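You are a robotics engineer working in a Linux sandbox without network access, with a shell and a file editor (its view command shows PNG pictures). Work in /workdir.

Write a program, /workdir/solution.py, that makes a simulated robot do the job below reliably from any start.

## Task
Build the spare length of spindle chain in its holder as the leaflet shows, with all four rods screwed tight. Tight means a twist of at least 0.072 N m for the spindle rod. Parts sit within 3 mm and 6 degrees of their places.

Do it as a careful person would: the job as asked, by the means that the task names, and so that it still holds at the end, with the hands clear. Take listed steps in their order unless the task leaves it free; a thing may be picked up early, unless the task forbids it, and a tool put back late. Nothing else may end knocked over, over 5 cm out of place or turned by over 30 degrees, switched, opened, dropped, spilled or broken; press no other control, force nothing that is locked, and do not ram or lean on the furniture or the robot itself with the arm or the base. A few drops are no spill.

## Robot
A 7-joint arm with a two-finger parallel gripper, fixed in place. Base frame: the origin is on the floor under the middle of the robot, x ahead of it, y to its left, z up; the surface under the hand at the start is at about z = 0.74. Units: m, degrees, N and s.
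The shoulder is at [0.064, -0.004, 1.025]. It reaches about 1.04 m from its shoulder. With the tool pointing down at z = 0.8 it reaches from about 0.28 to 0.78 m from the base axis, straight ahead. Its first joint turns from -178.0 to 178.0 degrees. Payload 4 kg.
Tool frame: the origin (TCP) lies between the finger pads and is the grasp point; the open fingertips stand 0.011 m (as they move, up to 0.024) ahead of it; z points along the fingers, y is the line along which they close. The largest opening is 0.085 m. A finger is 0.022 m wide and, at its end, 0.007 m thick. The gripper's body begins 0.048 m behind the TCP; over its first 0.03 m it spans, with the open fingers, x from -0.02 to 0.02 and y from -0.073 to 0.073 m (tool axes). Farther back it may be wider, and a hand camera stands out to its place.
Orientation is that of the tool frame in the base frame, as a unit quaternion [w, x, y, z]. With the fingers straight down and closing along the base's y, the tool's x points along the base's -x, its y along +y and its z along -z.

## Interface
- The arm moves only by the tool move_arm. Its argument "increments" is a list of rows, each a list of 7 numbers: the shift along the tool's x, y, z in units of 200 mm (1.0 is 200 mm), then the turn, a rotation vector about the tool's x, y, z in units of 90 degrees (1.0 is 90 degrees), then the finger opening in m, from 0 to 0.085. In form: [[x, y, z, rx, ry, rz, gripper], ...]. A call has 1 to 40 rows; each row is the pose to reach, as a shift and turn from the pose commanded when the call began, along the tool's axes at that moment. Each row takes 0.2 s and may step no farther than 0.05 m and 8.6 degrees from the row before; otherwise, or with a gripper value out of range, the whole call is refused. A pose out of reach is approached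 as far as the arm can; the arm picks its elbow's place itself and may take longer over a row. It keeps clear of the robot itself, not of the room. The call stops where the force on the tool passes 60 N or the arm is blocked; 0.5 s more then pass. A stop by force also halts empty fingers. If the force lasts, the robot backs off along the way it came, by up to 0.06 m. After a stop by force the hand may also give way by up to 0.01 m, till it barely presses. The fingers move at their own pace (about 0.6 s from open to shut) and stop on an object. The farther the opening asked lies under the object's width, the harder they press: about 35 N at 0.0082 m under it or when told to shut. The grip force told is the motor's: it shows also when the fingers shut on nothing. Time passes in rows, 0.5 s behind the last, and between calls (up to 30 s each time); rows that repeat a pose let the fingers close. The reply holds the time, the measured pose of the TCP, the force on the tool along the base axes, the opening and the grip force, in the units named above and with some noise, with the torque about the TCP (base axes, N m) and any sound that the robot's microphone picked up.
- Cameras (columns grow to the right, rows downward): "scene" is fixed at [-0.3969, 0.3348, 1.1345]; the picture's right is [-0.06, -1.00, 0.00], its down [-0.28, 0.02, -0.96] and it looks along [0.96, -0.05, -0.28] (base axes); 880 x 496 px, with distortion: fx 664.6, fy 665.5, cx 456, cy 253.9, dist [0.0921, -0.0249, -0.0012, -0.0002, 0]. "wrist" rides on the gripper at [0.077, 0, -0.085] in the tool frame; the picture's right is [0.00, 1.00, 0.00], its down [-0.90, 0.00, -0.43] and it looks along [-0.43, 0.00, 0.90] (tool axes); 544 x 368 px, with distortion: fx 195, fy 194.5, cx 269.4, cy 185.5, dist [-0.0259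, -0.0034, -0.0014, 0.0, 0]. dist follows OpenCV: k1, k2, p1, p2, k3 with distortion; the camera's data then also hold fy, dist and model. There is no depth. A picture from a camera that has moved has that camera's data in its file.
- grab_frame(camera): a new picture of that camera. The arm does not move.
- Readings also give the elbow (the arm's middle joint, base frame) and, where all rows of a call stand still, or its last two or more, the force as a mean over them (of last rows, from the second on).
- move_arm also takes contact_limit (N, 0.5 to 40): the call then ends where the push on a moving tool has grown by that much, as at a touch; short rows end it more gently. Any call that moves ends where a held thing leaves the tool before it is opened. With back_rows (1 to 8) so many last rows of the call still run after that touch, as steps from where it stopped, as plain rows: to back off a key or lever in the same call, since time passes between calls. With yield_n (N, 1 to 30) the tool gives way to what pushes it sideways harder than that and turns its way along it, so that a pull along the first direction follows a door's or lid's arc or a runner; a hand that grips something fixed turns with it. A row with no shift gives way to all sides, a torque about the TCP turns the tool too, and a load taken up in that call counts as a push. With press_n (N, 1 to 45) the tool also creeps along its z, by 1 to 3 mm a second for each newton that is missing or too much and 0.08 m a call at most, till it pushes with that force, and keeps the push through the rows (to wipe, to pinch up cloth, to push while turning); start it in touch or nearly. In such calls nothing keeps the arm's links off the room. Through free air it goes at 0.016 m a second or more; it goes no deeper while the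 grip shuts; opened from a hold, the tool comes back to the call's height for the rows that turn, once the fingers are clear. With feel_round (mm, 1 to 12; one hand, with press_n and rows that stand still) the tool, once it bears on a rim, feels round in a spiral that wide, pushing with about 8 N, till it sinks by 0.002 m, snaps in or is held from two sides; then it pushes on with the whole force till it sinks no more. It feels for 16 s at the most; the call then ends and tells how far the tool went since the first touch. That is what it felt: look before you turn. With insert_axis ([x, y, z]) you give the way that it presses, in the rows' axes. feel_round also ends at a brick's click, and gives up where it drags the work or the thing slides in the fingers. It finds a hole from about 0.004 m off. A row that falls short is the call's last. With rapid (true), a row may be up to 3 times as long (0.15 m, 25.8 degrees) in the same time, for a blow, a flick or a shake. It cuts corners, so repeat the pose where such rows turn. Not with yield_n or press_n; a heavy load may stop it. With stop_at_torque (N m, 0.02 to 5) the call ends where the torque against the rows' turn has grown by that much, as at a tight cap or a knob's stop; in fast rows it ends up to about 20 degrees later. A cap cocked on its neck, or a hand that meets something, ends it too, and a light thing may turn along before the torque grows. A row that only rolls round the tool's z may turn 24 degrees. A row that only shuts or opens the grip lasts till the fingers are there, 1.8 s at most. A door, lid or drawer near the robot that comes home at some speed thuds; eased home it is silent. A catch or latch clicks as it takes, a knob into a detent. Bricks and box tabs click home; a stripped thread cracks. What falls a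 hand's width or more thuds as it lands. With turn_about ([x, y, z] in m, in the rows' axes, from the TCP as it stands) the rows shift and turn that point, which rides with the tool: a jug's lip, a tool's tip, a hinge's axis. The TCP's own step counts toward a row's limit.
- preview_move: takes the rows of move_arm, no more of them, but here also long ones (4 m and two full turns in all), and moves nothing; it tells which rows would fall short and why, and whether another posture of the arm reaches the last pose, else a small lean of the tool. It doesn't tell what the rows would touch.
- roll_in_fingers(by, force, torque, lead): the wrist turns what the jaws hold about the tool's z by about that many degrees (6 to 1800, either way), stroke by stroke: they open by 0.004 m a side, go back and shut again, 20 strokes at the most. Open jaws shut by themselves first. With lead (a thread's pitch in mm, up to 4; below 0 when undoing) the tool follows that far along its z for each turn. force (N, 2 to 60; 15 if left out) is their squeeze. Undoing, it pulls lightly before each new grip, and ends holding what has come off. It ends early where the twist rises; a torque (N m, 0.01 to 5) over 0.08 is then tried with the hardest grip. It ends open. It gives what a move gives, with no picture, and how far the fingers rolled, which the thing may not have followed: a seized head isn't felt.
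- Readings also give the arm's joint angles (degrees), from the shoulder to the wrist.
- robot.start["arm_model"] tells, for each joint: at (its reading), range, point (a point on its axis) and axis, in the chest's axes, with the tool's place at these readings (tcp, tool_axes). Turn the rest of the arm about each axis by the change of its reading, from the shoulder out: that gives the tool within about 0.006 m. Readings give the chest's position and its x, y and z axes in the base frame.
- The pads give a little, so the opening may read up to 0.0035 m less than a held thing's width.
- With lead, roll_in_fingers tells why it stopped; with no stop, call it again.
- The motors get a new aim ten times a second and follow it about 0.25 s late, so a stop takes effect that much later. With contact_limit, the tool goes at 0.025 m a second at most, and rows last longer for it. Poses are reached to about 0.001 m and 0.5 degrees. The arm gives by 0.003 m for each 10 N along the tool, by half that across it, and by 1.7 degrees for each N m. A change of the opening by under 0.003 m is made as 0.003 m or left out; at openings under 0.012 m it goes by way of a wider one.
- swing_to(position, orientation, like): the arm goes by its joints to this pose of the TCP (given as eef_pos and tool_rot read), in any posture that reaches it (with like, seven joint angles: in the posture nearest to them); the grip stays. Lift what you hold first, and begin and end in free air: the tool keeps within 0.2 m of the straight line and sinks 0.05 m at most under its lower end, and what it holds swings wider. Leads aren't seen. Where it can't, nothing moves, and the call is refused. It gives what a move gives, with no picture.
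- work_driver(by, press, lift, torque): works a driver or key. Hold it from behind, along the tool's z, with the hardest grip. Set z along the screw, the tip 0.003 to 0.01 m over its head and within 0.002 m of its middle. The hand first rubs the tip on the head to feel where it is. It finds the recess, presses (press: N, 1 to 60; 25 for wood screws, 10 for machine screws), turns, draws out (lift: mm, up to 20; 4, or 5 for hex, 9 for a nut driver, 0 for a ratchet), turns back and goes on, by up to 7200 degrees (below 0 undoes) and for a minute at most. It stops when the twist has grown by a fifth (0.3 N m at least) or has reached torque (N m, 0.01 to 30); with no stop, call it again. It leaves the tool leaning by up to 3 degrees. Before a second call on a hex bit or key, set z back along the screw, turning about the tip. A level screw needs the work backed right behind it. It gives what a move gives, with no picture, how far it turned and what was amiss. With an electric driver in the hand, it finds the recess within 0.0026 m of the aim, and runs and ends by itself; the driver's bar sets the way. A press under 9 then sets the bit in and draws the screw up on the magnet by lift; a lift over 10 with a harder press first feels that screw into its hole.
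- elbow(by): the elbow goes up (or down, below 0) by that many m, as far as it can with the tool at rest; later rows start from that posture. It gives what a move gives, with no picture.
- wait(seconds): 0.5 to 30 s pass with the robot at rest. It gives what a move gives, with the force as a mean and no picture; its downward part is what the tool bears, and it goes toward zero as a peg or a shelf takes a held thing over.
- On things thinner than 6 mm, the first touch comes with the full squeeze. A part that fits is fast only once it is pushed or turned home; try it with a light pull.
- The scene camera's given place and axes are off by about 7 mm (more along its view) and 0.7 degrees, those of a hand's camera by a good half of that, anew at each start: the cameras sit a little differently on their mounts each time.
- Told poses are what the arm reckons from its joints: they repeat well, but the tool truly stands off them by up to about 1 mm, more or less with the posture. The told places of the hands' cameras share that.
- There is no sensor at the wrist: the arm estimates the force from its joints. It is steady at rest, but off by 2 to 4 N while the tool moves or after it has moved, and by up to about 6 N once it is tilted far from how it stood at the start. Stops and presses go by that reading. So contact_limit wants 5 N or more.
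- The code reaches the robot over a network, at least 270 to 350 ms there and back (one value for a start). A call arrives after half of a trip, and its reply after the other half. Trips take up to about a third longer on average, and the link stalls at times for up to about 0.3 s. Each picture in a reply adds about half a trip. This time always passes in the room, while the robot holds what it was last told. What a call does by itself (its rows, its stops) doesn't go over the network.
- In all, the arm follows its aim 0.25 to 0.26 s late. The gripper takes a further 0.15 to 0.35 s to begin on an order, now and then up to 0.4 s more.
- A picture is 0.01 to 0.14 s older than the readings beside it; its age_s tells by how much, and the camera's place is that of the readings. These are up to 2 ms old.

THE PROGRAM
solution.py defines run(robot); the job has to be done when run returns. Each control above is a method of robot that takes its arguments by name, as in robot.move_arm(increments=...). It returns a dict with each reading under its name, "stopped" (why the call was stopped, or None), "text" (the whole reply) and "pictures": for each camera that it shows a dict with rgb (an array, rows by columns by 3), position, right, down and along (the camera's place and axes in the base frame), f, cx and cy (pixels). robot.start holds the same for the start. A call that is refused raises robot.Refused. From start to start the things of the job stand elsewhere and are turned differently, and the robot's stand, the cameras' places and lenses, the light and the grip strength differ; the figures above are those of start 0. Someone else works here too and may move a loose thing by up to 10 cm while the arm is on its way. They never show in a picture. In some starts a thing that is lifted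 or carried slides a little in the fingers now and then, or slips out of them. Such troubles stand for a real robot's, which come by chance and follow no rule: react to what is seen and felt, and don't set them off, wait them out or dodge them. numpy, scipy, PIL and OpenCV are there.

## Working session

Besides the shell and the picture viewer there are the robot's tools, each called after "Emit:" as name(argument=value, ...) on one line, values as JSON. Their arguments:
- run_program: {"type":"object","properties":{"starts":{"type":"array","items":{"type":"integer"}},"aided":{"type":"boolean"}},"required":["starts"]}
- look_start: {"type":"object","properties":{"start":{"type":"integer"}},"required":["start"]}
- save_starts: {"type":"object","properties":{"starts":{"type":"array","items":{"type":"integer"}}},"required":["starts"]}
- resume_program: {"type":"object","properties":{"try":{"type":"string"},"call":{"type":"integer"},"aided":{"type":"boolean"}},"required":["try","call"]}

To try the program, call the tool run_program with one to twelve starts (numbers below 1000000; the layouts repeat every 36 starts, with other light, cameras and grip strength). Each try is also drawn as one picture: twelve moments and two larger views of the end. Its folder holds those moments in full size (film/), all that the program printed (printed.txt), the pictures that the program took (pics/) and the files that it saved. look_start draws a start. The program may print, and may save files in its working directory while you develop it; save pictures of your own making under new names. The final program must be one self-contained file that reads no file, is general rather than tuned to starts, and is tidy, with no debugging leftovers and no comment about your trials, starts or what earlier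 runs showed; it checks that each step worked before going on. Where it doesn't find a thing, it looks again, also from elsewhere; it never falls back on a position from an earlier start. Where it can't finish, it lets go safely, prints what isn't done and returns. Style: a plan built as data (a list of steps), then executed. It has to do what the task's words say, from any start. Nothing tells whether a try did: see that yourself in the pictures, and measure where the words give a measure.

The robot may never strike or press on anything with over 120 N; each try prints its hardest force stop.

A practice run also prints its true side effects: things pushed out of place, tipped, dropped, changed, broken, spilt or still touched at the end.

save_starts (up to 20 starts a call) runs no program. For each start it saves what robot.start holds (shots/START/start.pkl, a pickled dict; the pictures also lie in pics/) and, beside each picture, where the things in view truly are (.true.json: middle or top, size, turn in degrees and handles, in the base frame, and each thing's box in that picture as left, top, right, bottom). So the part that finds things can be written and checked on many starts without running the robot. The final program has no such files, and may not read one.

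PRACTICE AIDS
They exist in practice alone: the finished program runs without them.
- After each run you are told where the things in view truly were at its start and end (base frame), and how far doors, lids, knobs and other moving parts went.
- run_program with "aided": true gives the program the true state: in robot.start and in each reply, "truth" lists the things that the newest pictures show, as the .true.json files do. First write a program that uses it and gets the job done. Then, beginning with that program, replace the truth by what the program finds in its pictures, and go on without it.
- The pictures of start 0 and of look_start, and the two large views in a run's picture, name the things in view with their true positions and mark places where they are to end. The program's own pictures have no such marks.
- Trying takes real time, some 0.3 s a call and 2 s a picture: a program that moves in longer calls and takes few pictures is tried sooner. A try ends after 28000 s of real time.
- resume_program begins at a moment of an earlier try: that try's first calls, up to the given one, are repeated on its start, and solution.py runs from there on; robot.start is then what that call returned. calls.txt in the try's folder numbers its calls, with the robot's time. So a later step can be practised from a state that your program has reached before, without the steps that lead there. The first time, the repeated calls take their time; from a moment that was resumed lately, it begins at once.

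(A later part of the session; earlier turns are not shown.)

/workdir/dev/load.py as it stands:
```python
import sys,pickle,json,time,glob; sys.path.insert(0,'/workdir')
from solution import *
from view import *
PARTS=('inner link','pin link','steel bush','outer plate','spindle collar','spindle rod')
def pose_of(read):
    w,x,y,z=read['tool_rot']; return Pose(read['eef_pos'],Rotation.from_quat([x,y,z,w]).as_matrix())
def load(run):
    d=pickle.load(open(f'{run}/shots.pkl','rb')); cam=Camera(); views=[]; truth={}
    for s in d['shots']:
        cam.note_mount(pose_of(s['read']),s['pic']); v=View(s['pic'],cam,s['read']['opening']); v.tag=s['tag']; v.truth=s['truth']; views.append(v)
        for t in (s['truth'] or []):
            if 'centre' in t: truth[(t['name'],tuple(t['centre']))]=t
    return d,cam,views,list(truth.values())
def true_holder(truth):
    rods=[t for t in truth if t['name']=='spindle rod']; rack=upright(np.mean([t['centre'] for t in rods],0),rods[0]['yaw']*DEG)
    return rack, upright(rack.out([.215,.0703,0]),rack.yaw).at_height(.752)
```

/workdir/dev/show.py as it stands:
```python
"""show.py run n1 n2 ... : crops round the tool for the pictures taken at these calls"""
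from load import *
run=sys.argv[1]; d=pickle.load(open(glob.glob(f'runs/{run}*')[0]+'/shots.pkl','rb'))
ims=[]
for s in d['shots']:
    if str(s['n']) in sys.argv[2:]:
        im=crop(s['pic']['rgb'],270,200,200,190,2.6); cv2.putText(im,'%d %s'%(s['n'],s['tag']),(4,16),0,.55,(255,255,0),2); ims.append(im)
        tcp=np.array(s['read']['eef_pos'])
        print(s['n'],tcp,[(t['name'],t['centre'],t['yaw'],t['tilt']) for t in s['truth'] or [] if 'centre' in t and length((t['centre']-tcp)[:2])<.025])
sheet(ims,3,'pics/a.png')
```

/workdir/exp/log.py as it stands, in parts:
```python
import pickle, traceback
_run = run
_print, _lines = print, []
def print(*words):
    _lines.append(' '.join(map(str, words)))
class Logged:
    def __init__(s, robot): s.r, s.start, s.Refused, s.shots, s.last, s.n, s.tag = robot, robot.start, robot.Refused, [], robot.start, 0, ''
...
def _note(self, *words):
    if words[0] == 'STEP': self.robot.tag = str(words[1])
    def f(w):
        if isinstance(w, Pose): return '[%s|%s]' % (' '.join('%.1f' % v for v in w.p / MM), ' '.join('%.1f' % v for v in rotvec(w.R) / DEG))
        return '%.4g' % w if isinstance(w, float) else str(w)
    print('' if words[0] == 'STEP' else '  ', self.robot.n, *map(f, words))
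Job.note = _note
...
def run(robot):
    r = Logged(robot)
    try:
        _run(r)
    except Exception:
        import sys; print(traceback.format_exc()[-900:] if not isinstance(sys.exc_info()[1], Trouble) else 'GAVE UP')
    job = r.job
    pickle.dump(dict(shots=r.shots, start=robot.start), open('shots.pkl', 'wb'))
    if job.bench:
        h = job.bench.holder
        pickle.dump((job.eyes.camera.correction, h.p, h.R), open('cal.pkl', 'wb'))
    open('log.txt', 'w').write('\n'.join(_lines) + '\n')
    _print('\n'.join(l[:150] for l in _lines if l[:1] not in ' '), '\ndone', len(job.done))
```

Emit:
run_program(starts=[1,6,2,13], aided=true)

```text
start 1: the program ran to its end; ended at 1407 s after 464 calls; force stops 0; side effects: none; picture: runs/016_start1/film.png
truly, at the start (base frame, m): inner link middle [0.479, 0.373, 0.748], turned 10.0 degrees; pin link middle [0.538, 0.317, 0.755], turned 77.0 degrees; steel bush middle [0.262, 0.216, 0.748], turned -68.0 degrees; outer plate middle [0.394, 0.437, 0.754], turned -46.0 degrees; pin link middle [0.305, 0.479, 0.755], turned -106.0 degrees; steel bush middle [0.513, 0.114, 0.748], turned -53.0 degrees; outer plate middle [0.416, 0.458, 0.754], turned -45.0 degrees; spindle collar middle [0.648, -0.018, 0.751], turned -118.0 degrees; spindle collar middle [0.337, 0.299, 0.751], turned -5.0 degrees; spindle collar middle [0.607, 0.314, 0.751], turned -77.0 degrees; spindle collar middle [0.63, 0.038, 0.751], turned 98.0 degrees; spindle rod middle [0.621, 0.235, 0.811], turned 135.0 degrees; spindle rod middle [0.655, 0.201, 0.811], turned 135.0 degrees; spindle rod middle [0.689, 0.167, 0.811], turned 135.0 degrees; spindle rod middle [0.723, 0.133, 0.811], turned 135.0 degrees
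truly, at the end (base frame, m): inner link middle [0.47, 0.287, 0.763], turned -43.0 degrees; pin link middle [0.495, 0.262, 0.767], turned 134.0 degrees; steel bush middle [0.507, 0.249, 0.763], turned -159.0 degrees; outer plate middle [0.446, 0.311, 0.773], turned -45.0 degrees; pin link middle [0.445, 0.311, 0.767], turned -45.0 degrees; steel bush middle [0.433, 0.324, 0.763], turned -122.0 degrees; outer plate middle [0.494, 0.262, 0.773], turned -46.0 degrees; spindle collar middle [0.507, 0.249, 0.886], turned -162.0 degrees; spindle collar middle [0.433, 0.323, 0.886], turned -111.0 degrees; spindle collar middle [0.458, 0.298, 0.886], turned -137.0 degrees; spindle collar middle [0.483, 0.274, 0.886], turned 55.0 degrees; spindle rod middle [0.433, 0.323, 0.841], turned 143.0 degrees; spindle rod middle [0.458, 0.298, 0.841], turned 150.0 degrees; spindle rod middle [0.483, 0.275, 0.841], turned 174.0 degrees; spindle rod middle [0.507, 0.249, 0.841], turned 164.0 degrees; leaflet middle [0.76, 0.397, 0.873], turned -39.0 degrees





























































































































































































































































































































































































































































































































































































































































































































































































































































































































































































































































































































































































































































































































































































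






























































































































































































































































































































































































































































































































































































































































































































































































































































































































































































































































































































































































done 15

start 6: the program ran to its end; ended at 806 s after 314 calls; force stops 0; side effects: ch rod is still touched; picture: runs/016_start6/film.png
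truly, at the start (base frame, m): inner link middle [0.414, 0.549, 0.748], turned -101.0 degrees; pin link middle [0.402, 0.422, 0.755], turned 176.0 degrees; steel bush middle [0.669, 0.362, 0.748], turned -118.0 degrees; outer plate middle [0.489, 0.461, 0.754], turned -45.0 degrees; pin link middle [0.341, 0.373, 0.755], turned -167.0 degrees; steel bush middle [0.439, 0.361, 0.748], turned -15.0 degrees; outer plate middle [0.522, 0.494, 0.754], turned -45.0 degrees; spindle collar middle [0.543, 0.258, 0.751], turned 25.0 degrees; spindle collar middle [0.437, 0.183, 0.751], turned 38.0 degrees; spindle collar middle [0.62, 0.173, 0.751], turned -141.0 degrees; spindle collar middle [0.749, 0.153, 0.751], turned 90.0 degrees; spindle rod middle [0.727, 0.27, 0.811], turned 135.0 degrees; spindle rod middle [0.761, 0.236, 0.811], turned 135.0 degrees; spindle rod middle [0.795, 0.202, 0.811], turned 135.0 degrees; spindle rod middle [0.829, 0.168, 0.811], turned 135.0 degrees
truly, at the end (base frame, m): inner link middle [0.576, 0.322, 0.763], turned 136.0 degrees; pin link middle [0.551, 0.347, 0.767], turned 134.0 degrees; steel bush middle [0.613, 0.285, 0.763], turned -43.0 degrees; outer plate middle [0.551, 0.346, 0.773], turned -46.0 degrees; pin link middle [0.601, 0.297, 0.767], turned 134.0 degrees; steel bush middle [0.539, 0.36, 0.763], turned -117.0 degrees; outer plate middle [0.601, 0.297, 0.773], turned -45.0 degrees; spindle collar middle [0.543, 0.258, 0.751], turned 25.0 degrees; spindle collar middle [0.437, 0.183, 0.751], turned 38.0 degrees; spindle collar middle [0.62, 0.173, 0.751], turned -141.0 degrees; spindle collar middle [0.749, 0.153, 0.751], turned 90.0 degrees; spindle rod middle [0.539, 0.36, 0.841], turned 159.0 degrees; spindle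 rod middle [0.563, 0.334, 0.841], turned 159.0 degrees; spindle rod middle [0.583, 0.307, 0.843], turned 164.0 degrees; spindle rod middle [0.829, 0.168, 0.811], turned 135.0 degrees; leaflet middle [0.811, 0.406, 0.873], turned -43.0 degrees












































































































































































































































































































































































































































































































































































































































































































































































































































































































































































































































































































































































































































































































































































































































































































































































































































































































































































































































































































































































































































































































































































































































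
















































































































































































































































































































































done 9

start 2: the program ran to its end; ended at 1355 s after 426 calls; force stops 0; side effects: none; picture: runs/016_start2/film.png
truly, at the start (base frame, m): inner link middle [0.594, 0.284, 0.748], turned 133.0 degrees; pin link middle [0.312, 0.073, 0.755], turned 137.0 degrees; steel bush middle [0.614, -0.042, 0.748], turned -53.0 degrees; outer plate middle [0.522, 0.13, 0.754], turned -90.0 degrees; pin link middle [0.397, 0.231, 0.755], turned -57.0 degrees; steel bush middle [0.526, 0.196, 0.748], turned -143.0 degrees; outer plate middle [0.568, 0.13, 0.754], turned -90.0 degrees; spindle collar middle [0.675, -0.288, 0.751], turned -180.0 degrees; spindle collar middle [0.444, -0.015, 0.751], turned -128.0 degrees; spindle collar middle [0.347, -0.21, 0.751], turned -126.0 degrees; spindle collar middle [0.35, -0.37, 0.751], turned -66.0 degrees; spindle rod middle [0.555, -0.173, 0.811], turned 90.0 degrees; spindle rod middle [0.555, -0.221, 0.811], turned 90.0 degrees; spindle rod middle [0.555, -0.269, 0.811], turned 90.0 degrees; spindle rod middle [0.555, -0.317, 0.811], turned 90.0 degrees; sample cover middle [0.535, -0.45, 0.755], turned 0.0 degrees
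truly, at the end (base frame, m): inner link middle [0.485, -0.03, 0.763], turned 91.0 degrees; steel bush middle [0.484, 0.023, 0.763], turned 37.0 degrees; outer plate middle [0.484, 0.005, 0.773], turned -90.0 degrees; pin link middle [0.485, -0.065, 0.767], turned -91.0 degrees; steel bush middle [0.485, -0.083, 0.763], turned 97.0 degrees; outer plate middle [0.485, -0.065, 0.773], turned -90.0 degrees; spindle collar middle [0.485, -0.013, 0.886], turned 119.0 degrees; spindle collar middle [0.485, -0.083, 0.886], turned -67.0 degrees; spindle collar middle [0.484, 0.022, 0.886], turned -7.0 degrees; spindle collar middle [0.485, -0.048, 0.886], turned -112.0 degrees; spindle rod middle [0.485, 0.022, 0.841], turned 98.0 degrees; spindle rod middle [0.485, -0.013, 0.841], turned 102.0 degrees; spindle rod middle [0.486, -0.047, 0.841], turned 99.0 degrees; spindle rod middle [0.485, -0.083, 0.841], turned 121.0 degrees; leaflet middle [0.769, 0.061, 0.873], turned -83.0 degrees; sample cover middle [0.535, -0.45, 0.755], turned 0.0 degrees
truly, parts that move: brown mailer left inner wall turns from 90 (shut) to 0 (open) degrees: 0 at the start, 0 to 0 on the way, 0 at the end










































































































































































































































































































































































































































































































































































































































































































































































































































































































































































































































































































































































































































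

















































































































































































































































































































































































































































































































































































































































































































































































































































































































































































































































































































































































































































































































































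done 15

start 13: the program ran to its end; ended at 415 s after 299 calls; force stops 0; side effects: ch rod is still touched; picture: runs/016_start13/film.png
truly, at the start (base frame, m): inner link middle [0.382, 0.306, 0.748], turned 41.0 degrees; pin link middle [0.523, 0.4, 0.755], turned -122.0 degrees; steel bush middle [0.595, 0.223, 0.748], turned 4.0 degrees; outer plate middle [0.423, 0.462, 0.754], turned -45.0 degrees; pin link middle [0.476, 0.215, 0.755], turned 35.0 degrees; steel bush middle [0.504, 0.266, 0.748], turned 173.0 degrees; outer plate middle [0.445, 0.487, 0.754], turned -50.0 degrees; spindle collar middle [0.541, 0.224, 0.751], turned -16.0 degrees; spindle collar middle [0.618, 0.1, 0.751], turned 176.0 degrees; spindle collar middle [0.351, 0.36, 0.751], turned 7.0 degrees; spindle collar middle [0.543, -0.025, 0.751], turned -116.0 degrees; spindle rod middle [0.656, 0.27, 0.811], turned 135.0 degrees; spindle rod middle [0.69, 0.236, 0.811], turned 135.0 degrees; spindle rod middle [0.724, 0.202, 0.811], turned 135.0 degrees; spindle rod middle [0.758, 0.168, 0.811], turned 135.0 degrees
truly, at the end (base frame, m): inner link middle [0.506, 0.322, 0.764], turned -45.0 degrees; pin link middle [0.53, 0.298, 0.767], turned -45.0 degrees; steel bush middle [0.469, 0.36, 0.763], turned -21.0 degrees; outer plate middle [0.481, 0.348, 0.773], turned -45.0 degrees; pin link middle [0.481, 0.347, 0.767], turned 135.0 degrees; steel bush middle [0.543, 0.286, 0.763], turned 81.0 degrees; outer plate middle [0.53, 0.298, 0.774], turned -45.0 degrees; spindle collar middle [0.541, 0.224, 0.751], turned -16.0 degrees; spindle collar middle [0.618, 0.1, 0.751], turned 176.0 degrees; spindle collar middle [0.351, 0.36, 0.751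], turned 7.0 degrees; spindle collar middle [0.543, -0.025, 0.751], turned -116.0 degrees; spindle rod middle [0.467, 0.356, 0.849], turned 150.0 degrees; spindle rod middle [0.69, 0.236, 0.811], turned 135.0 degrees; spindle rod middle [0.724, 0.202, 0.811], turned 135.0 degrees; spindle rod middle [0.758, 0.168, 0.811], turned 135.0 degrees; leaflet middle [0.662, 0.56, 0.873], turned -53.0 degrees











































































































































































































































































































































































































































































































































































































































































































































































































































































































































































































































































































































































































































































































































































































































































































































































































































































































































































































































































































































































































































































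

















































































































































































































































































































































































































































































































done 7
```

```bash
cd /workdir; python3 - <<'E'
p='exp/log.py'; s=open(p).read()
s=s.replace("_run = run\n","_run = run\n_print, _lines = print, []\ndef print(*words):\n    _lines.append(' '.join(map(str, words)))\n")
s=s.replace("print('\\n' * 3100 + 'done', len(job.done))","open('log.txt', 'w').write('\\n'.join(_lines) + '\\n')\n    _print('\\n'.join(l[:150] for l in _lines if l[:1] not in ' '), '\\ndone', len(job.done))")
s=s.replace("print('' if words[0] == 'STEP' else ' ', self.robot.n","print('' if words[0] == 'STEP' else '  ', self.robot.n")
open(p,'w').write(s)
E
for s in 1 6 2 13; do echo == $s; grep -v '^ *$' runs/016_start$s/printed.txt | grep -E '^[a-zA-Z]|!|tip|roll' | cut -c1-170; done; grep -v '^ *$' runs/016_start6/printed.txt | tail -32 | head -16 | cut -c1-120;  grep -v '^ *$' runs/016_start13/printed.txt | tail -32 | head -14| cut -c1-120
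```

```text
== 1
  235 tip [0.2 0.3 -1.5|-0.1 0.1 0.3]
  249 roll [0.4318 0.3226 0.9056] -175.4 ['fingers rolled: 930.0']
  250 roll [0.434  0.3221 0.9027] -175.3 ['fingers rolled: 900.0']
  251 roll [0.4327 0.3228 0.9028] -105.3 ['fingers rolled: 323.0', 'stopped: the twist at the wrist rose to the torque asked for']
  255 roll [0.4328 0.3236 0.8927] -8.2 ['fingers rolled: 3.0', 'stopped: the twist at the wrist rose to the torque asked for']
  273 tip [0.4 0.5 0.0|-0.2 -0.2 -0.0]
  286 roll [0.4571 0.2977 0.9054] -175.3 ['fingers rolled: 930.0']
  287 roll [0.4575 0.2994 0.9041] -175.5 ['fingers rolled: 900.0']
  288 roll [0.4571 0.2994 0.9036] -100.4 ['fingers rolled: 322.0', 'stopped: the twist at the wrist rose to the torque asked for']
  292 roll [0.4577 0.2984 0.8922] -3.8 ['fingers rolled: 2.0', 'stopped: the twist at the wrist rose to the torque asked for']
  310 tip [0.6 -0.1 0.1|0.0 0.2 0.2]
  326 roll [0.4817 0.2734 0.905 ] -175.2 ['fingers rolled: 930.0']
  327 roll [0.4818 0.2756 0.9036] -175.6 ['fingers rolled: 900.0']
  328 roll [0.4816 0.2747 0.9033] -94.3 ['fingers rolled: 296.0', 'stopped: the twist at the wrist rose to the torque asked for']
  335 roll [0.482  0.2738 0.8921] -3.2 ['fingers rolled: 2.0', 'stopped: the twist at the wrist rose to the torque asked for']
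  352 tip [0.0 0.1 0.1|0.0 0.2 0.0]
  379 roll [0.5067 0.2484 0.9046] -175.2 ['fingers rolled: 940.0']
  380 roll [0.5059 0.2493 0.9026] -175.6 ['fingers rolled: 900.0']
  381 roll [0.5065 0.2481 0.9022] -98.4 ['fingers rolled: 322.0', 'stopped: the twist at the wrist rose to the torque asked for']
  388 roll [0.5069 0.2493 0.8927] -2.9 ['fingers rolled: 2.0', 'stopped: the twist at the wrist rose to the torque asked for']
done 15
== 6
  233 tip [0.7 0.0 0.2|-0.2 0.1 -0.1]
  249 roll [0.5368 0.3593 0.9041] -165.1 ['fingers rolled: 910.0']
  250 roll [0.5369 0.3588 0.9025] -165.8 ['fingers rolled: 900.0']
  251 roll [0.5361 0.3592 0.903 ] -114.3 ['fingers rolled: 322.0', 'stopped: the twist at the wrist rose to the torque asked for']
  255 roll [0.5376 0.3584 0.8922] -16.3 ['fingers rolled: 12.0', 'stopped: the twist at the wrist rose to the torque asked for']
  273 tip [1.2 -0.5 -0.2|0.0 -0.2 -0.1]
  286 roll [0.5607 0.3346 0.9046] -163.3 ['fingers rolled: 910.0']
  287 roll [0.5605 0.3336 0.9023] -163.1 ['fingers rolled: 900.0']
  288 roll [0.5604 0.3347 0.9014] -92.4 ['fingers rolled: 322.0', 'stopped: the twist at the wrist rose to the torque asked for']
  295 roll [0.5623 0.3333 0.8927] -13.2 ['fingers rolled: 18.0', 'stopped: the twist at the wrist rose to the torque asked for']
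spindle rod at +17.5 mm: the rod missed its pin
GAVE UP
done 9
== 2
  209 tip [0.3 0.2 0.0|-0.1 0.0 -0.0]
  225 roll [0.4836 0.0225 0.903 ] -175.2 ['fingers rolled: 930.0']
  226 roll [0.4831 0.0221 0.9   ] -175.3 ['fingers rolled: 900.0']
  227 roll [0.4833 0.0221 0.8996] -104.1 ['fingers rolled: 323.0', 'stopped: the twist at the wrist rose to the torque asked for']
  232 roll [0.4854 0.0226 0.8919] -8.7 ['fingers rolled: 2.0', 'stopped: the twist at the wrist rose to the torque asked for']
  247 tip [-0.7 -0.1 -0.1|-0.1 0.1 0.0]
  260 roll [ 0.4852 -0.0131  0.9031] -175.5 ['fingers rolled: 940.0']
  261 roll [ 0.4847 -0.0129  0.9   ] -175.1 ['fingers rolled: 900.0']
  262 roll [ 0.485  -0.0131  0.899 ] -95 ['fingers rolled: 296.0', 'stopped: the twist at the wrist rose to the torque asked for']
  269 roll [ 0.4846 -0.0133  0.8916] 0.1 ['fingers rolled: 2.0', 'stopped: the twist at the wrist rose to the torque asked for']
  287 tip [0.6 -0.8 0.3|0.2 0.2 -0.1]
  300 roll [ 0.4852 -0.0474  0.9032] -175.4 ['fingers rolled: 940.0']
  301 roll [ 0.4864 -0.0464  0.9011] -175.3 ['fingers rolled: 900.0']
  302 roll [ 0.4851 -0.0466  0.9004] -92.6 ['fingers rolled: 296.0', 'stopped: the twist at the wrist rose to the torque asked for']
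  309 roll [ 0.4843 -0.0469  0.8919] 3.7 ['fingers rolled: 2.0', 'stopped: the twist at the wrist rose to the torque asked for']
  327 tip [0.2 0.3 -0.0|-0.3 -0.1 -0.2]
  341 roll [ 0.4848 -0.0829  0.904 ] -175.2 ['fingers rolled: 950.0']
  342 roll [ 0.4839 -0.0823  0.9012] -175.4 ['fingers rolled: 900.0']
  343 roll [ 0.4834 -0.0825  0.9001] -92.8 ['fingers rolled: 297.0', 'stopped: the twist at the wrist rose to the torque asked for']
  347 roll [ 0.4856 -0.0824  0.8918] 3.9 ['fingers rolled: 2.0', 'stopped: the twist at the wrist rose to the torque asked for']
done 15
== 13
spindle rod at -52.5 mm: the rod missed its pin
GAVE UP
done 7
  240 probe 0 0 True [-0.1 -0.1 2.2|0.1 -0.0 0.2]
  249 roll [0.5368 0.3593 0.9041] -165.1 ['fingers rolled: 910.0']
  250 roll [0.5369 0.3588 0.9025] -165.8 ['fingers rolled: 900.0']
  251 roll [0.5361 0.3592 0.903 ] -114.3 ['fingers rolled: 322.0', 'stopped: the twist at the wrist rose to the torque a
  255 roll [0.5376 0.3584 0.8922] -16.3 ['fingers rolled: 12.0', 'stopped: the twist at the wrist rose to the torque ask
  257 holder [0.4 0.1 0.0|0.0 0.0 -0.1] 0.9769
  257 confirm [-1.0 -0.0 0.0|0.0 0.0 0.0] 0.7148
 257 STEP spindle rod at -17.5 mm
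  259 look [-1.3 0.8 0.0|0.0 0.0 0.0] 0.6875 Grip(width=6, height=102, lengthwise=True, aside=0.0) 10 10
  265 grip 0.0068 32.1
  265 held0 [-0.0 -0.8 0.3|-0.2 -0.0 -0.0]
  268 load [0.2 -0.1 0.0|0.1 0.1 0.0] 0.775
  268 holder [0.3 -0.0 0.0|0.0 0.0 0.1] 1
  273 tip [1.2 -0.5 -0.2|0.0 -0.2 -0.1]
  274 load [0.1 -0.1 0.0|0.1 -0.9 -0.0] 0.7586
  275 holder [0.2 0.1 0.0|0.0 0.0 0.0] 1
  218 look [0.3 -0.3 0.0|0.0 0.0 0.1] 0.8378 Grip(width=49, height=-5, lengthwise=True, aside=0.0) 0 12
  224 grip 0.0493 38.1
  224 held0 [-0.0 -0.1 -0.3|-0.0 -0.1 0.4]
  225 load [-0.3 0.1 0.0|0.0 0.0 -0.4] 0.7179
  228 load [-0.4 -0.0 0.1|-0.0 1.0 0.5] 0.9243
  228 holder [0.4 0.0 0.0|0.0 0.0 -0.3] 0.9821
  233 probe 0 0 True [0.6 0.3 0.3|0.0 0.0 -0.2]
  240 probe 1.56 0 True [1.2 1.7 -0.0|-0.2 0.2 -0.2]
  247 probe 0.78 1.351 True [1.8 0.6 -0.0|0.2 -0.1 -0.2]
  254 probe -0.78 1.351 True [2.1 -0.7 0.1|-0.0 -0.1 0.4]
  261 probe -1.56 1.91e-16 False [-0.3 -1.1 6.0|-0.1 -0.1 -0.2]
  265 holder [0.2 -0.2 0.0|0.0 0.0 -0.2] 1
  265 confirm [-0.1 0.5 0.0|0.0 0.0 0.1] 0.7276
 265 STEP outer plate at +35 mm
```

```bash
cd /workdir; ls; wc -l src/*.py exp/*.py dev/*.py; cat src/h_job.py
```

```text
build.sh
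dev
exp
pics
runs
shots
solution.py
src
start0
tools_layout.py
  242 src/a_geometry.py
  117 src/b_arm.py
  254 src/c_camera.py
  197 src/d_finder.py
   96 src/e_bench.py
   72 src/f_grasp.py
   63 src/g_eyes.py
  265 src/h_job.py
   17 exp/capture.py
   37 exp/collect.py
   46 exp/log.py
   40 dev/base.py
   24 dev/cal0.py
   16 dev/cal1.py
   25 dev/cal2.py
   13 dev/hand.py
   16 dev/load.py
   10 dev/show.py
   15 dev/t_bench.py
   11 dev/t_cal.py
   19 dev/t_find.py
   22 dev/t_find2.py
   28 dev/t_grasp.py
   37 dev/t_grasp2.py
   17 dev/t_hold.py
   10 dev/t_plate.py
    7 dev/t_rep.py
   38 dev/v0.py
   10 dev/view.py
 1764 total
# ---------------------------------------------------------------- the job

@dataclass(frozen=True)
class Step:
    """Put a part on the holder's axis; in mm from the middle of the holder's top face."""
    kind: str
    along: float
    level: float    # where the part's underside ends
    entry: float    # the top of the walls, pins or rod that it has to find
    play: float     # how far off it may be and still go in

    def __str__(self):
        return f'{self.kind} at {self.along:+g} mm'


PINS = (-52.5, -17.5, 17.5, 52.5)
PLAN = [
    *(Step('pin link', along, level=0, entry=5, play=0.6) for along in (-35, 35)),
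    Step('inner link', 0, level=3, entry=31, play=1.2),
    *(Step('steel bush', along, level=3, entry=31, play=1.2) for along in (-52.5, 52.5)),
    *(Step('outer plate', along, level=20, entry=31, play=1.2) for along in (-35, 35)),
    *(Step('spindle rod', along, level=23, entry=31, play=1.2) for along in PINS),
    *(Step('spindle collar', along, level=121, entry=156, play=2.2) for along in PINS),
]
HOVER = 14 * MM
LET_GO = 3 * MM
PROBES = np.array([(0, 0)] + [(radius * np.cos(angle), radius * np.sin(angle)) for radius, count in ((1.3, 6), (2.5, 12))
                              for angle in np.arange(count) * 2 * np.pi / count])


class Job:
    def __init__(self, robot):
        self.robot, self.arm = robot, Arm(robot)
        self.eyes = Eyes(robot, self.arm)
        self.bench, self.load, self.done = None, None, []

    def note(self, *words):
        pass

    # ------------------------------------------------------------ knowing the bench

    def wanted(self):
        return Counter(step.kind for step in PLAN if step not in self.done)

    def get_bearings(self):
        holder, first = self.eyes.find_holder()
        far = self.eyes.survey(holder, SURVEYS[0])
        near = [first] + self.eyes.circle(holder)
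        holder, match = calibrate(self.eyes.camera, near, far, holder)
        if match < 0.75:
            raise Trouble('the camera could not be calibrated on the holder')
        self.bench = Bench(holder)
        self.bench.take_stock(near + far, self.wanted())
        if sum(holder.into(thing.pose.p)[0] for thing in self.bench.loose if thing.kind == 'spindle rod') < 0:
            self.bench.holder = holder @ upright((0, 0, 0), np.pi)

    def survey(self, stations):
        self.bench.take_stock(self.eyes.survey(self.bench.surface.raised(HOLDER_TOP), stations), self.wanted())

    def holder_in(self, view):
        """The holder's pose as this view has it, which cancels most of what arm and camera err."""
        hiders = self.bench.built + ([Thing(self.load.kind, view.tool @ self.load.pose)] if self.load else [])
        holder, match = fit([view], HOLDER, self.bench.holder, (1, 1, 0, 0, 0, 0.3), hiders=hiders)
        self.note('holder', self.bench.holder.inverse() @ holder, match)
        return holder if match > 0.5 else self.bench.holder

    def travel(self, goal, but=None):
        self.arm.go(*route(self.arm, self.bench.obstacles(but), goal, self.load))

    # ------------------------------------------------------------ fetching a part

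    def choose(self, kind):
        grasps = [best_grasp(self.arm, self.bench, thing) for thing in self.bench.loose if thing.kind == kind]
        if not any(grasps):
            raise Trouble(f'no {kind} is to be seen within reach')
        return max(filter(None, grasps),
                   key=lambda grasp: grasp.merit - 0.02 * length(grasp.thing.pose.p - self.bench.holder.p))

    def fetch(self, kind):
        arm, grasp = self.arm, self.choose(kind)
        thing = grasp.thing
        arm.grip = max(grasp.opening, 0.04)
        self.travel(grasp.tool.raised(LOOK_HEIGHT))
        before = thing.pose
        match = measure([self.eyes.look()], thing, 4)
        self.note('look', before.inverse() @ thing.pose, match, grasp.grip, round(grasp.tool.lean / DEG), round(grasp.merit / MM))
        if match < 0.4:
            raise Trouble(f'the {kind} is no longer where it was')
        arm.grip = grasp.opening
        arm.settle(grasp.tool.raised(LOOK_HEIGHT - 10 * MM))
        if arm.lower(arm.aim.at_height(grasp.tool.p[2]), step=4 * MM):
            raise Trouble(f'the fingers met something beside the {kind}')
        arm.set_grip(0)
        self.note('grip', arm.opening, arm.reading['finger_force'])
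        if not -4 * MM < arm.opening - grasp.grip.width * MM < 2 * MM:
            raise Trouble(f'the fingers missed the {kind}')
        self.bench.loose.remove(thing)
        held = arm.pose.inverse() @ thing.pose @ upright((0, 0, 0), grasp.spin)
        self.load = Thing(kind, held.shifted([0, -held.p[1], 0]))
        self.note('held0', grasp.held.inverse() @ self.load.pose)
        self.load.grip = grasp.grip
        if kind != 'spindle rod':
            self.measure_load(self.eyes.look(), (1, 0.5, 0, 0, 0, 3))
        arm.go(arm.aim.raised(LOOK_HEIGHT))

    def measure_load(self, view, spread, search=()):
        """Fit the held part; the spread is in level axes with x across the pads and z down."""
        load, tool = self.load, view.tool
        spread = np.array(spread, float) * [1, 1, 1, 1, 1, not load.shape.round]
        frame = Pose(tool.out([0, 0, fingertip(self.arm.opening) - 8 * MM]),
                     hand_axes(np.arctan2(tool.R[0, 1], -tool.R[1, 1])))
        before = tool @ load.pose
        pose, match = fit([view], load.shape, before, spread, search, frame)
        self.note('load', frame.inverse() @ pose @ before.inverse() @ frame, match)
        if match > 0.4:
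            load.pose = tool.inverse() @ pose
        return match

    # ------------------------------------------------------------ putting it in

    def seat(self, step):
        """Where a part belongs, in the holder's frame: on the pins as they truly stand."""
        seat = Pose([step.along * MM, 0, step.level * MM])
        pins = [pin for thing in self.bench.built if thing.kind == 'pin link' for end in ENDS
                for pin in [self.bench.holder.into(thing.pose.out([end * MM, 0, 0]))]
                if abs(pin[0] - seat.p[0]) < 20 * MM]
        return Pose(np.mean(pins, 0)).at_height(seat.p[2]) if pins else seat

    def insert(self, step):
        arm, load = self.arm, self.load
        obstacles, rise = self.bench.obstacles(), (step.entry - step.level) * MM
        ways = [self.seat(step) @ upright((0, 0, 0), spin) @ load.pose.inverse() for spin in (0, np.pi)]
        spin = max((0, np.pi), key=lambda spin: (
            arm.reaches((tool := self.bench.holder @ ways[spin > 0]).raised(rise + HOVER)) and arm.reaches(tool),
            round(clearance(obstacles, tool.raised(6 * MM), arm.opening) / (4 * MM)), -abs(arm.twist(tool))))
        seat = self.seat(step) @ upright((0, 0, 0), spin)
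        hover = (self.bench.holder @ seat @ load.pose.inverse()).raised(rise + HOVER)
        rod = step.kind == 'spindle rod'
        back = -hover.R[:, 0] * [1, 1, 0] / length(hover.R[:2, 0])
        self.travel(hover.shifted(back * 14 * MM * rod))
        view = self.eyes.look()
        if rod:
            self.measure_load(view, (0.3, 0.3, 0, 0.5, 3, 0), ((4, 6, 0.4),))
        else:
            self.measure_load(view, (1, 0.4, 0.3, 0.5, 1, 2), ((0, 2, 0.5),))
        target = self.holder_in(view) @ seat
        if rod:
            self.catch_thread(step, seat, target, rise, back)
        else:
            self.slip_on(step, target, rise)
        self.eyes.look()
        thing = Thing(step.kind, self.bench.holder @ seat)
        arm.set_grip(load.grip.width * MM + 2 * LET_GO)
        self.load = None
        return thing

    def slip_on(self, step, target, rise):
        arm, goal, obstacles = self.arm, target @ self.load.pose.inverse(), self.bench.obstacles()
        short = next(gap for gap in np.arange(0.5, 14, 0.5) * MM
                     if gap > 12 * MM or clearance(obstacles, goal.raised(gap), arm.opening + 2 * LET_GO) > 1 * MM)
        if step.kind == 'pin link':
            self.probe(goal.raised(rise), rise + 4 * MM, rise - 1.3 * MM, step.play)
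        else:
            self.probe(goal.raised(rise), rise - short, min(rise - short - 1.5 * MM, 6 * MM), step.play)

    def catch_thread(self, step, seat, target, rise, back):
        """Touch the pin's tip beside the rod's bore; a rod that has caught the thread sits lower."""
        arm, load = self.arm, self.load
        beside = (target @ load.pose.inverse()).raised(rise).shifted(back * 4.5 * MM)
        arm.settle(beside.raised(8 * MM))
        if not arm.lower(arm.aim.at_height(beside.p[2] - 6 * MM)):
            raise Trouble('the rod missed its pin')
        self.note('tip', beside.inverse() @ arm.pose)
        load.pose = arm.pose.inverse() @ (arm.pose @ load.pose).at_height(target.p[2] + rise)
        view = self.eyes.look()
        self.measure_load(view, (0.3, 0.3, 0, 0.5, 2, 0), ((4, 2, 0.25),))
        arm.go(arm.aim.raised(4 * MM))
        self.probe((self.holder_in(view) @ seat @ load.pose.inverse()).raised(rise), 7 * MM, 1.2 * MM, step.play)

    def probe(self, entry, depth, enough, play):
        """Lower the part by depth from its entry, there and round about, until it sinks enough."""
        arm = self.arm
        for x, y in PROBES * play * MM:
            arm.settle(entry.shifted(self.bench.holder.R @ [x, y, 1.5 * MM]))
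            touched = arm.lower(arm.aim.at_height(entry.p[2] - depth))
            self.note('probe', x / MM, y / MM, touched, entry.inverse() @ arm.pose)
            if entry.p[2] - arm.pose.p[2] > enough:
                return
            self.eyes.look()
            arm.go(arm.aim.at_height(entry.p[2] + 4 * MM))
        raise Trouble(f'the {self.load.kind} did not go in')

    def confirm(self, step, thing):
        self.arm.go(self.arm.aim.raised(max(35 * MM, (step.entry - step.level) * MM + 12 * MM)))
        view = self.eyes.look()
        holder = self.holder_in(view)
        seat = holder @ self.bench.holder.inverse() @ thing.pose
        turns = not thing.shape.round
        pose, match = fit([view], thing.shape, seat, (0.6, 0.6, 0, 0, 0, 1 * turns), hiders=self.bench.built + [Thing('holder', holder)])
        self.note('confirm', seat.inverse() @ pose, match)
        thing.pose = self.bench.holder @ holder.inverse() @ pose
        self.bench.built.append(thing)

    # ------------------------------------------------------------ screwing a rod

    def take_rod(self, rod, height, width):
        """Put the open fingers round an upright rod, with the last joint wound back."""
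        arm = self.arm
        held = Grip(width, height, True).held(0)
        tool = min((rod.pose @ upright((0, 0, 0), spin) @ held.inverse() for spin in (0, np.pi)),
                   key=lambda pose: abs(arm.twist(pose)))
        arm.grip = width * MM + 8 * MM
        arm.go(arm.aim.at_height(max(arm.aim.p[2], tool.p[2] + 12 * MM)))
        arm.go(tool.raised(12 * MM))
        arm.settle(tool)

    def roll(self, **options):
        self.arm.take(self.robot.roll_in_fingers(lead=1, **options))
        self.arm.grip = self.arm.opening
        text = self.arm.reading['text']
        self.note('roll', self.arm.pose.p, self.arm.reading['joint angles'][6], [l for l in text.split('\n') if 'stop' in l or 'rolled' in l])
        return 'twist at the wrist rose' in text

    def screw(self, rod):
        arm = self.arm
        self.take_rod(Thing(rod.kind, rod.pose.raised(5.5 * MM)), 102, 6)
        for _ in range(4):
            if self.roll(by=1800, force=15, torque=0.06):
                break
            if 'hold nothing' in arm.reading['text']:
                raise Trouble('the rod is gone')
        self.take_rod(rod, 93, 10)
        for _ in range(3):
            if self.roll(by=120, force=30, torque=0.12):
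                return
        raise Trouble('the rod did not come tight')

    def do(self, step):
        for attempt in range(4):
            try:
                self.note('STEP', step)
                self.fetch(step.kind)
                thing = self.insert(step)
                if step.kind == 'spindle rod':
                    self.screw(thing)
                self.confirm(step, thing)
                self.done.append(step)
                return
            except Trouble as trouble:
                print(f'{step}: {trouble}')
                self.eyes.look()
                if self.load and not self.arm.lost_load:
                    raise
                self.load = None
                self.survey(SURVEYS[attempt % 2])
                if attempt and 'within reach' in str(trouble):
                    raise


def run(robot):
    job = Job(robot)
    job.get_bearings()
    for step in PLAN:
        job.do(step)
    job.arm.go(job.arm.aim.raised(0.06))
```

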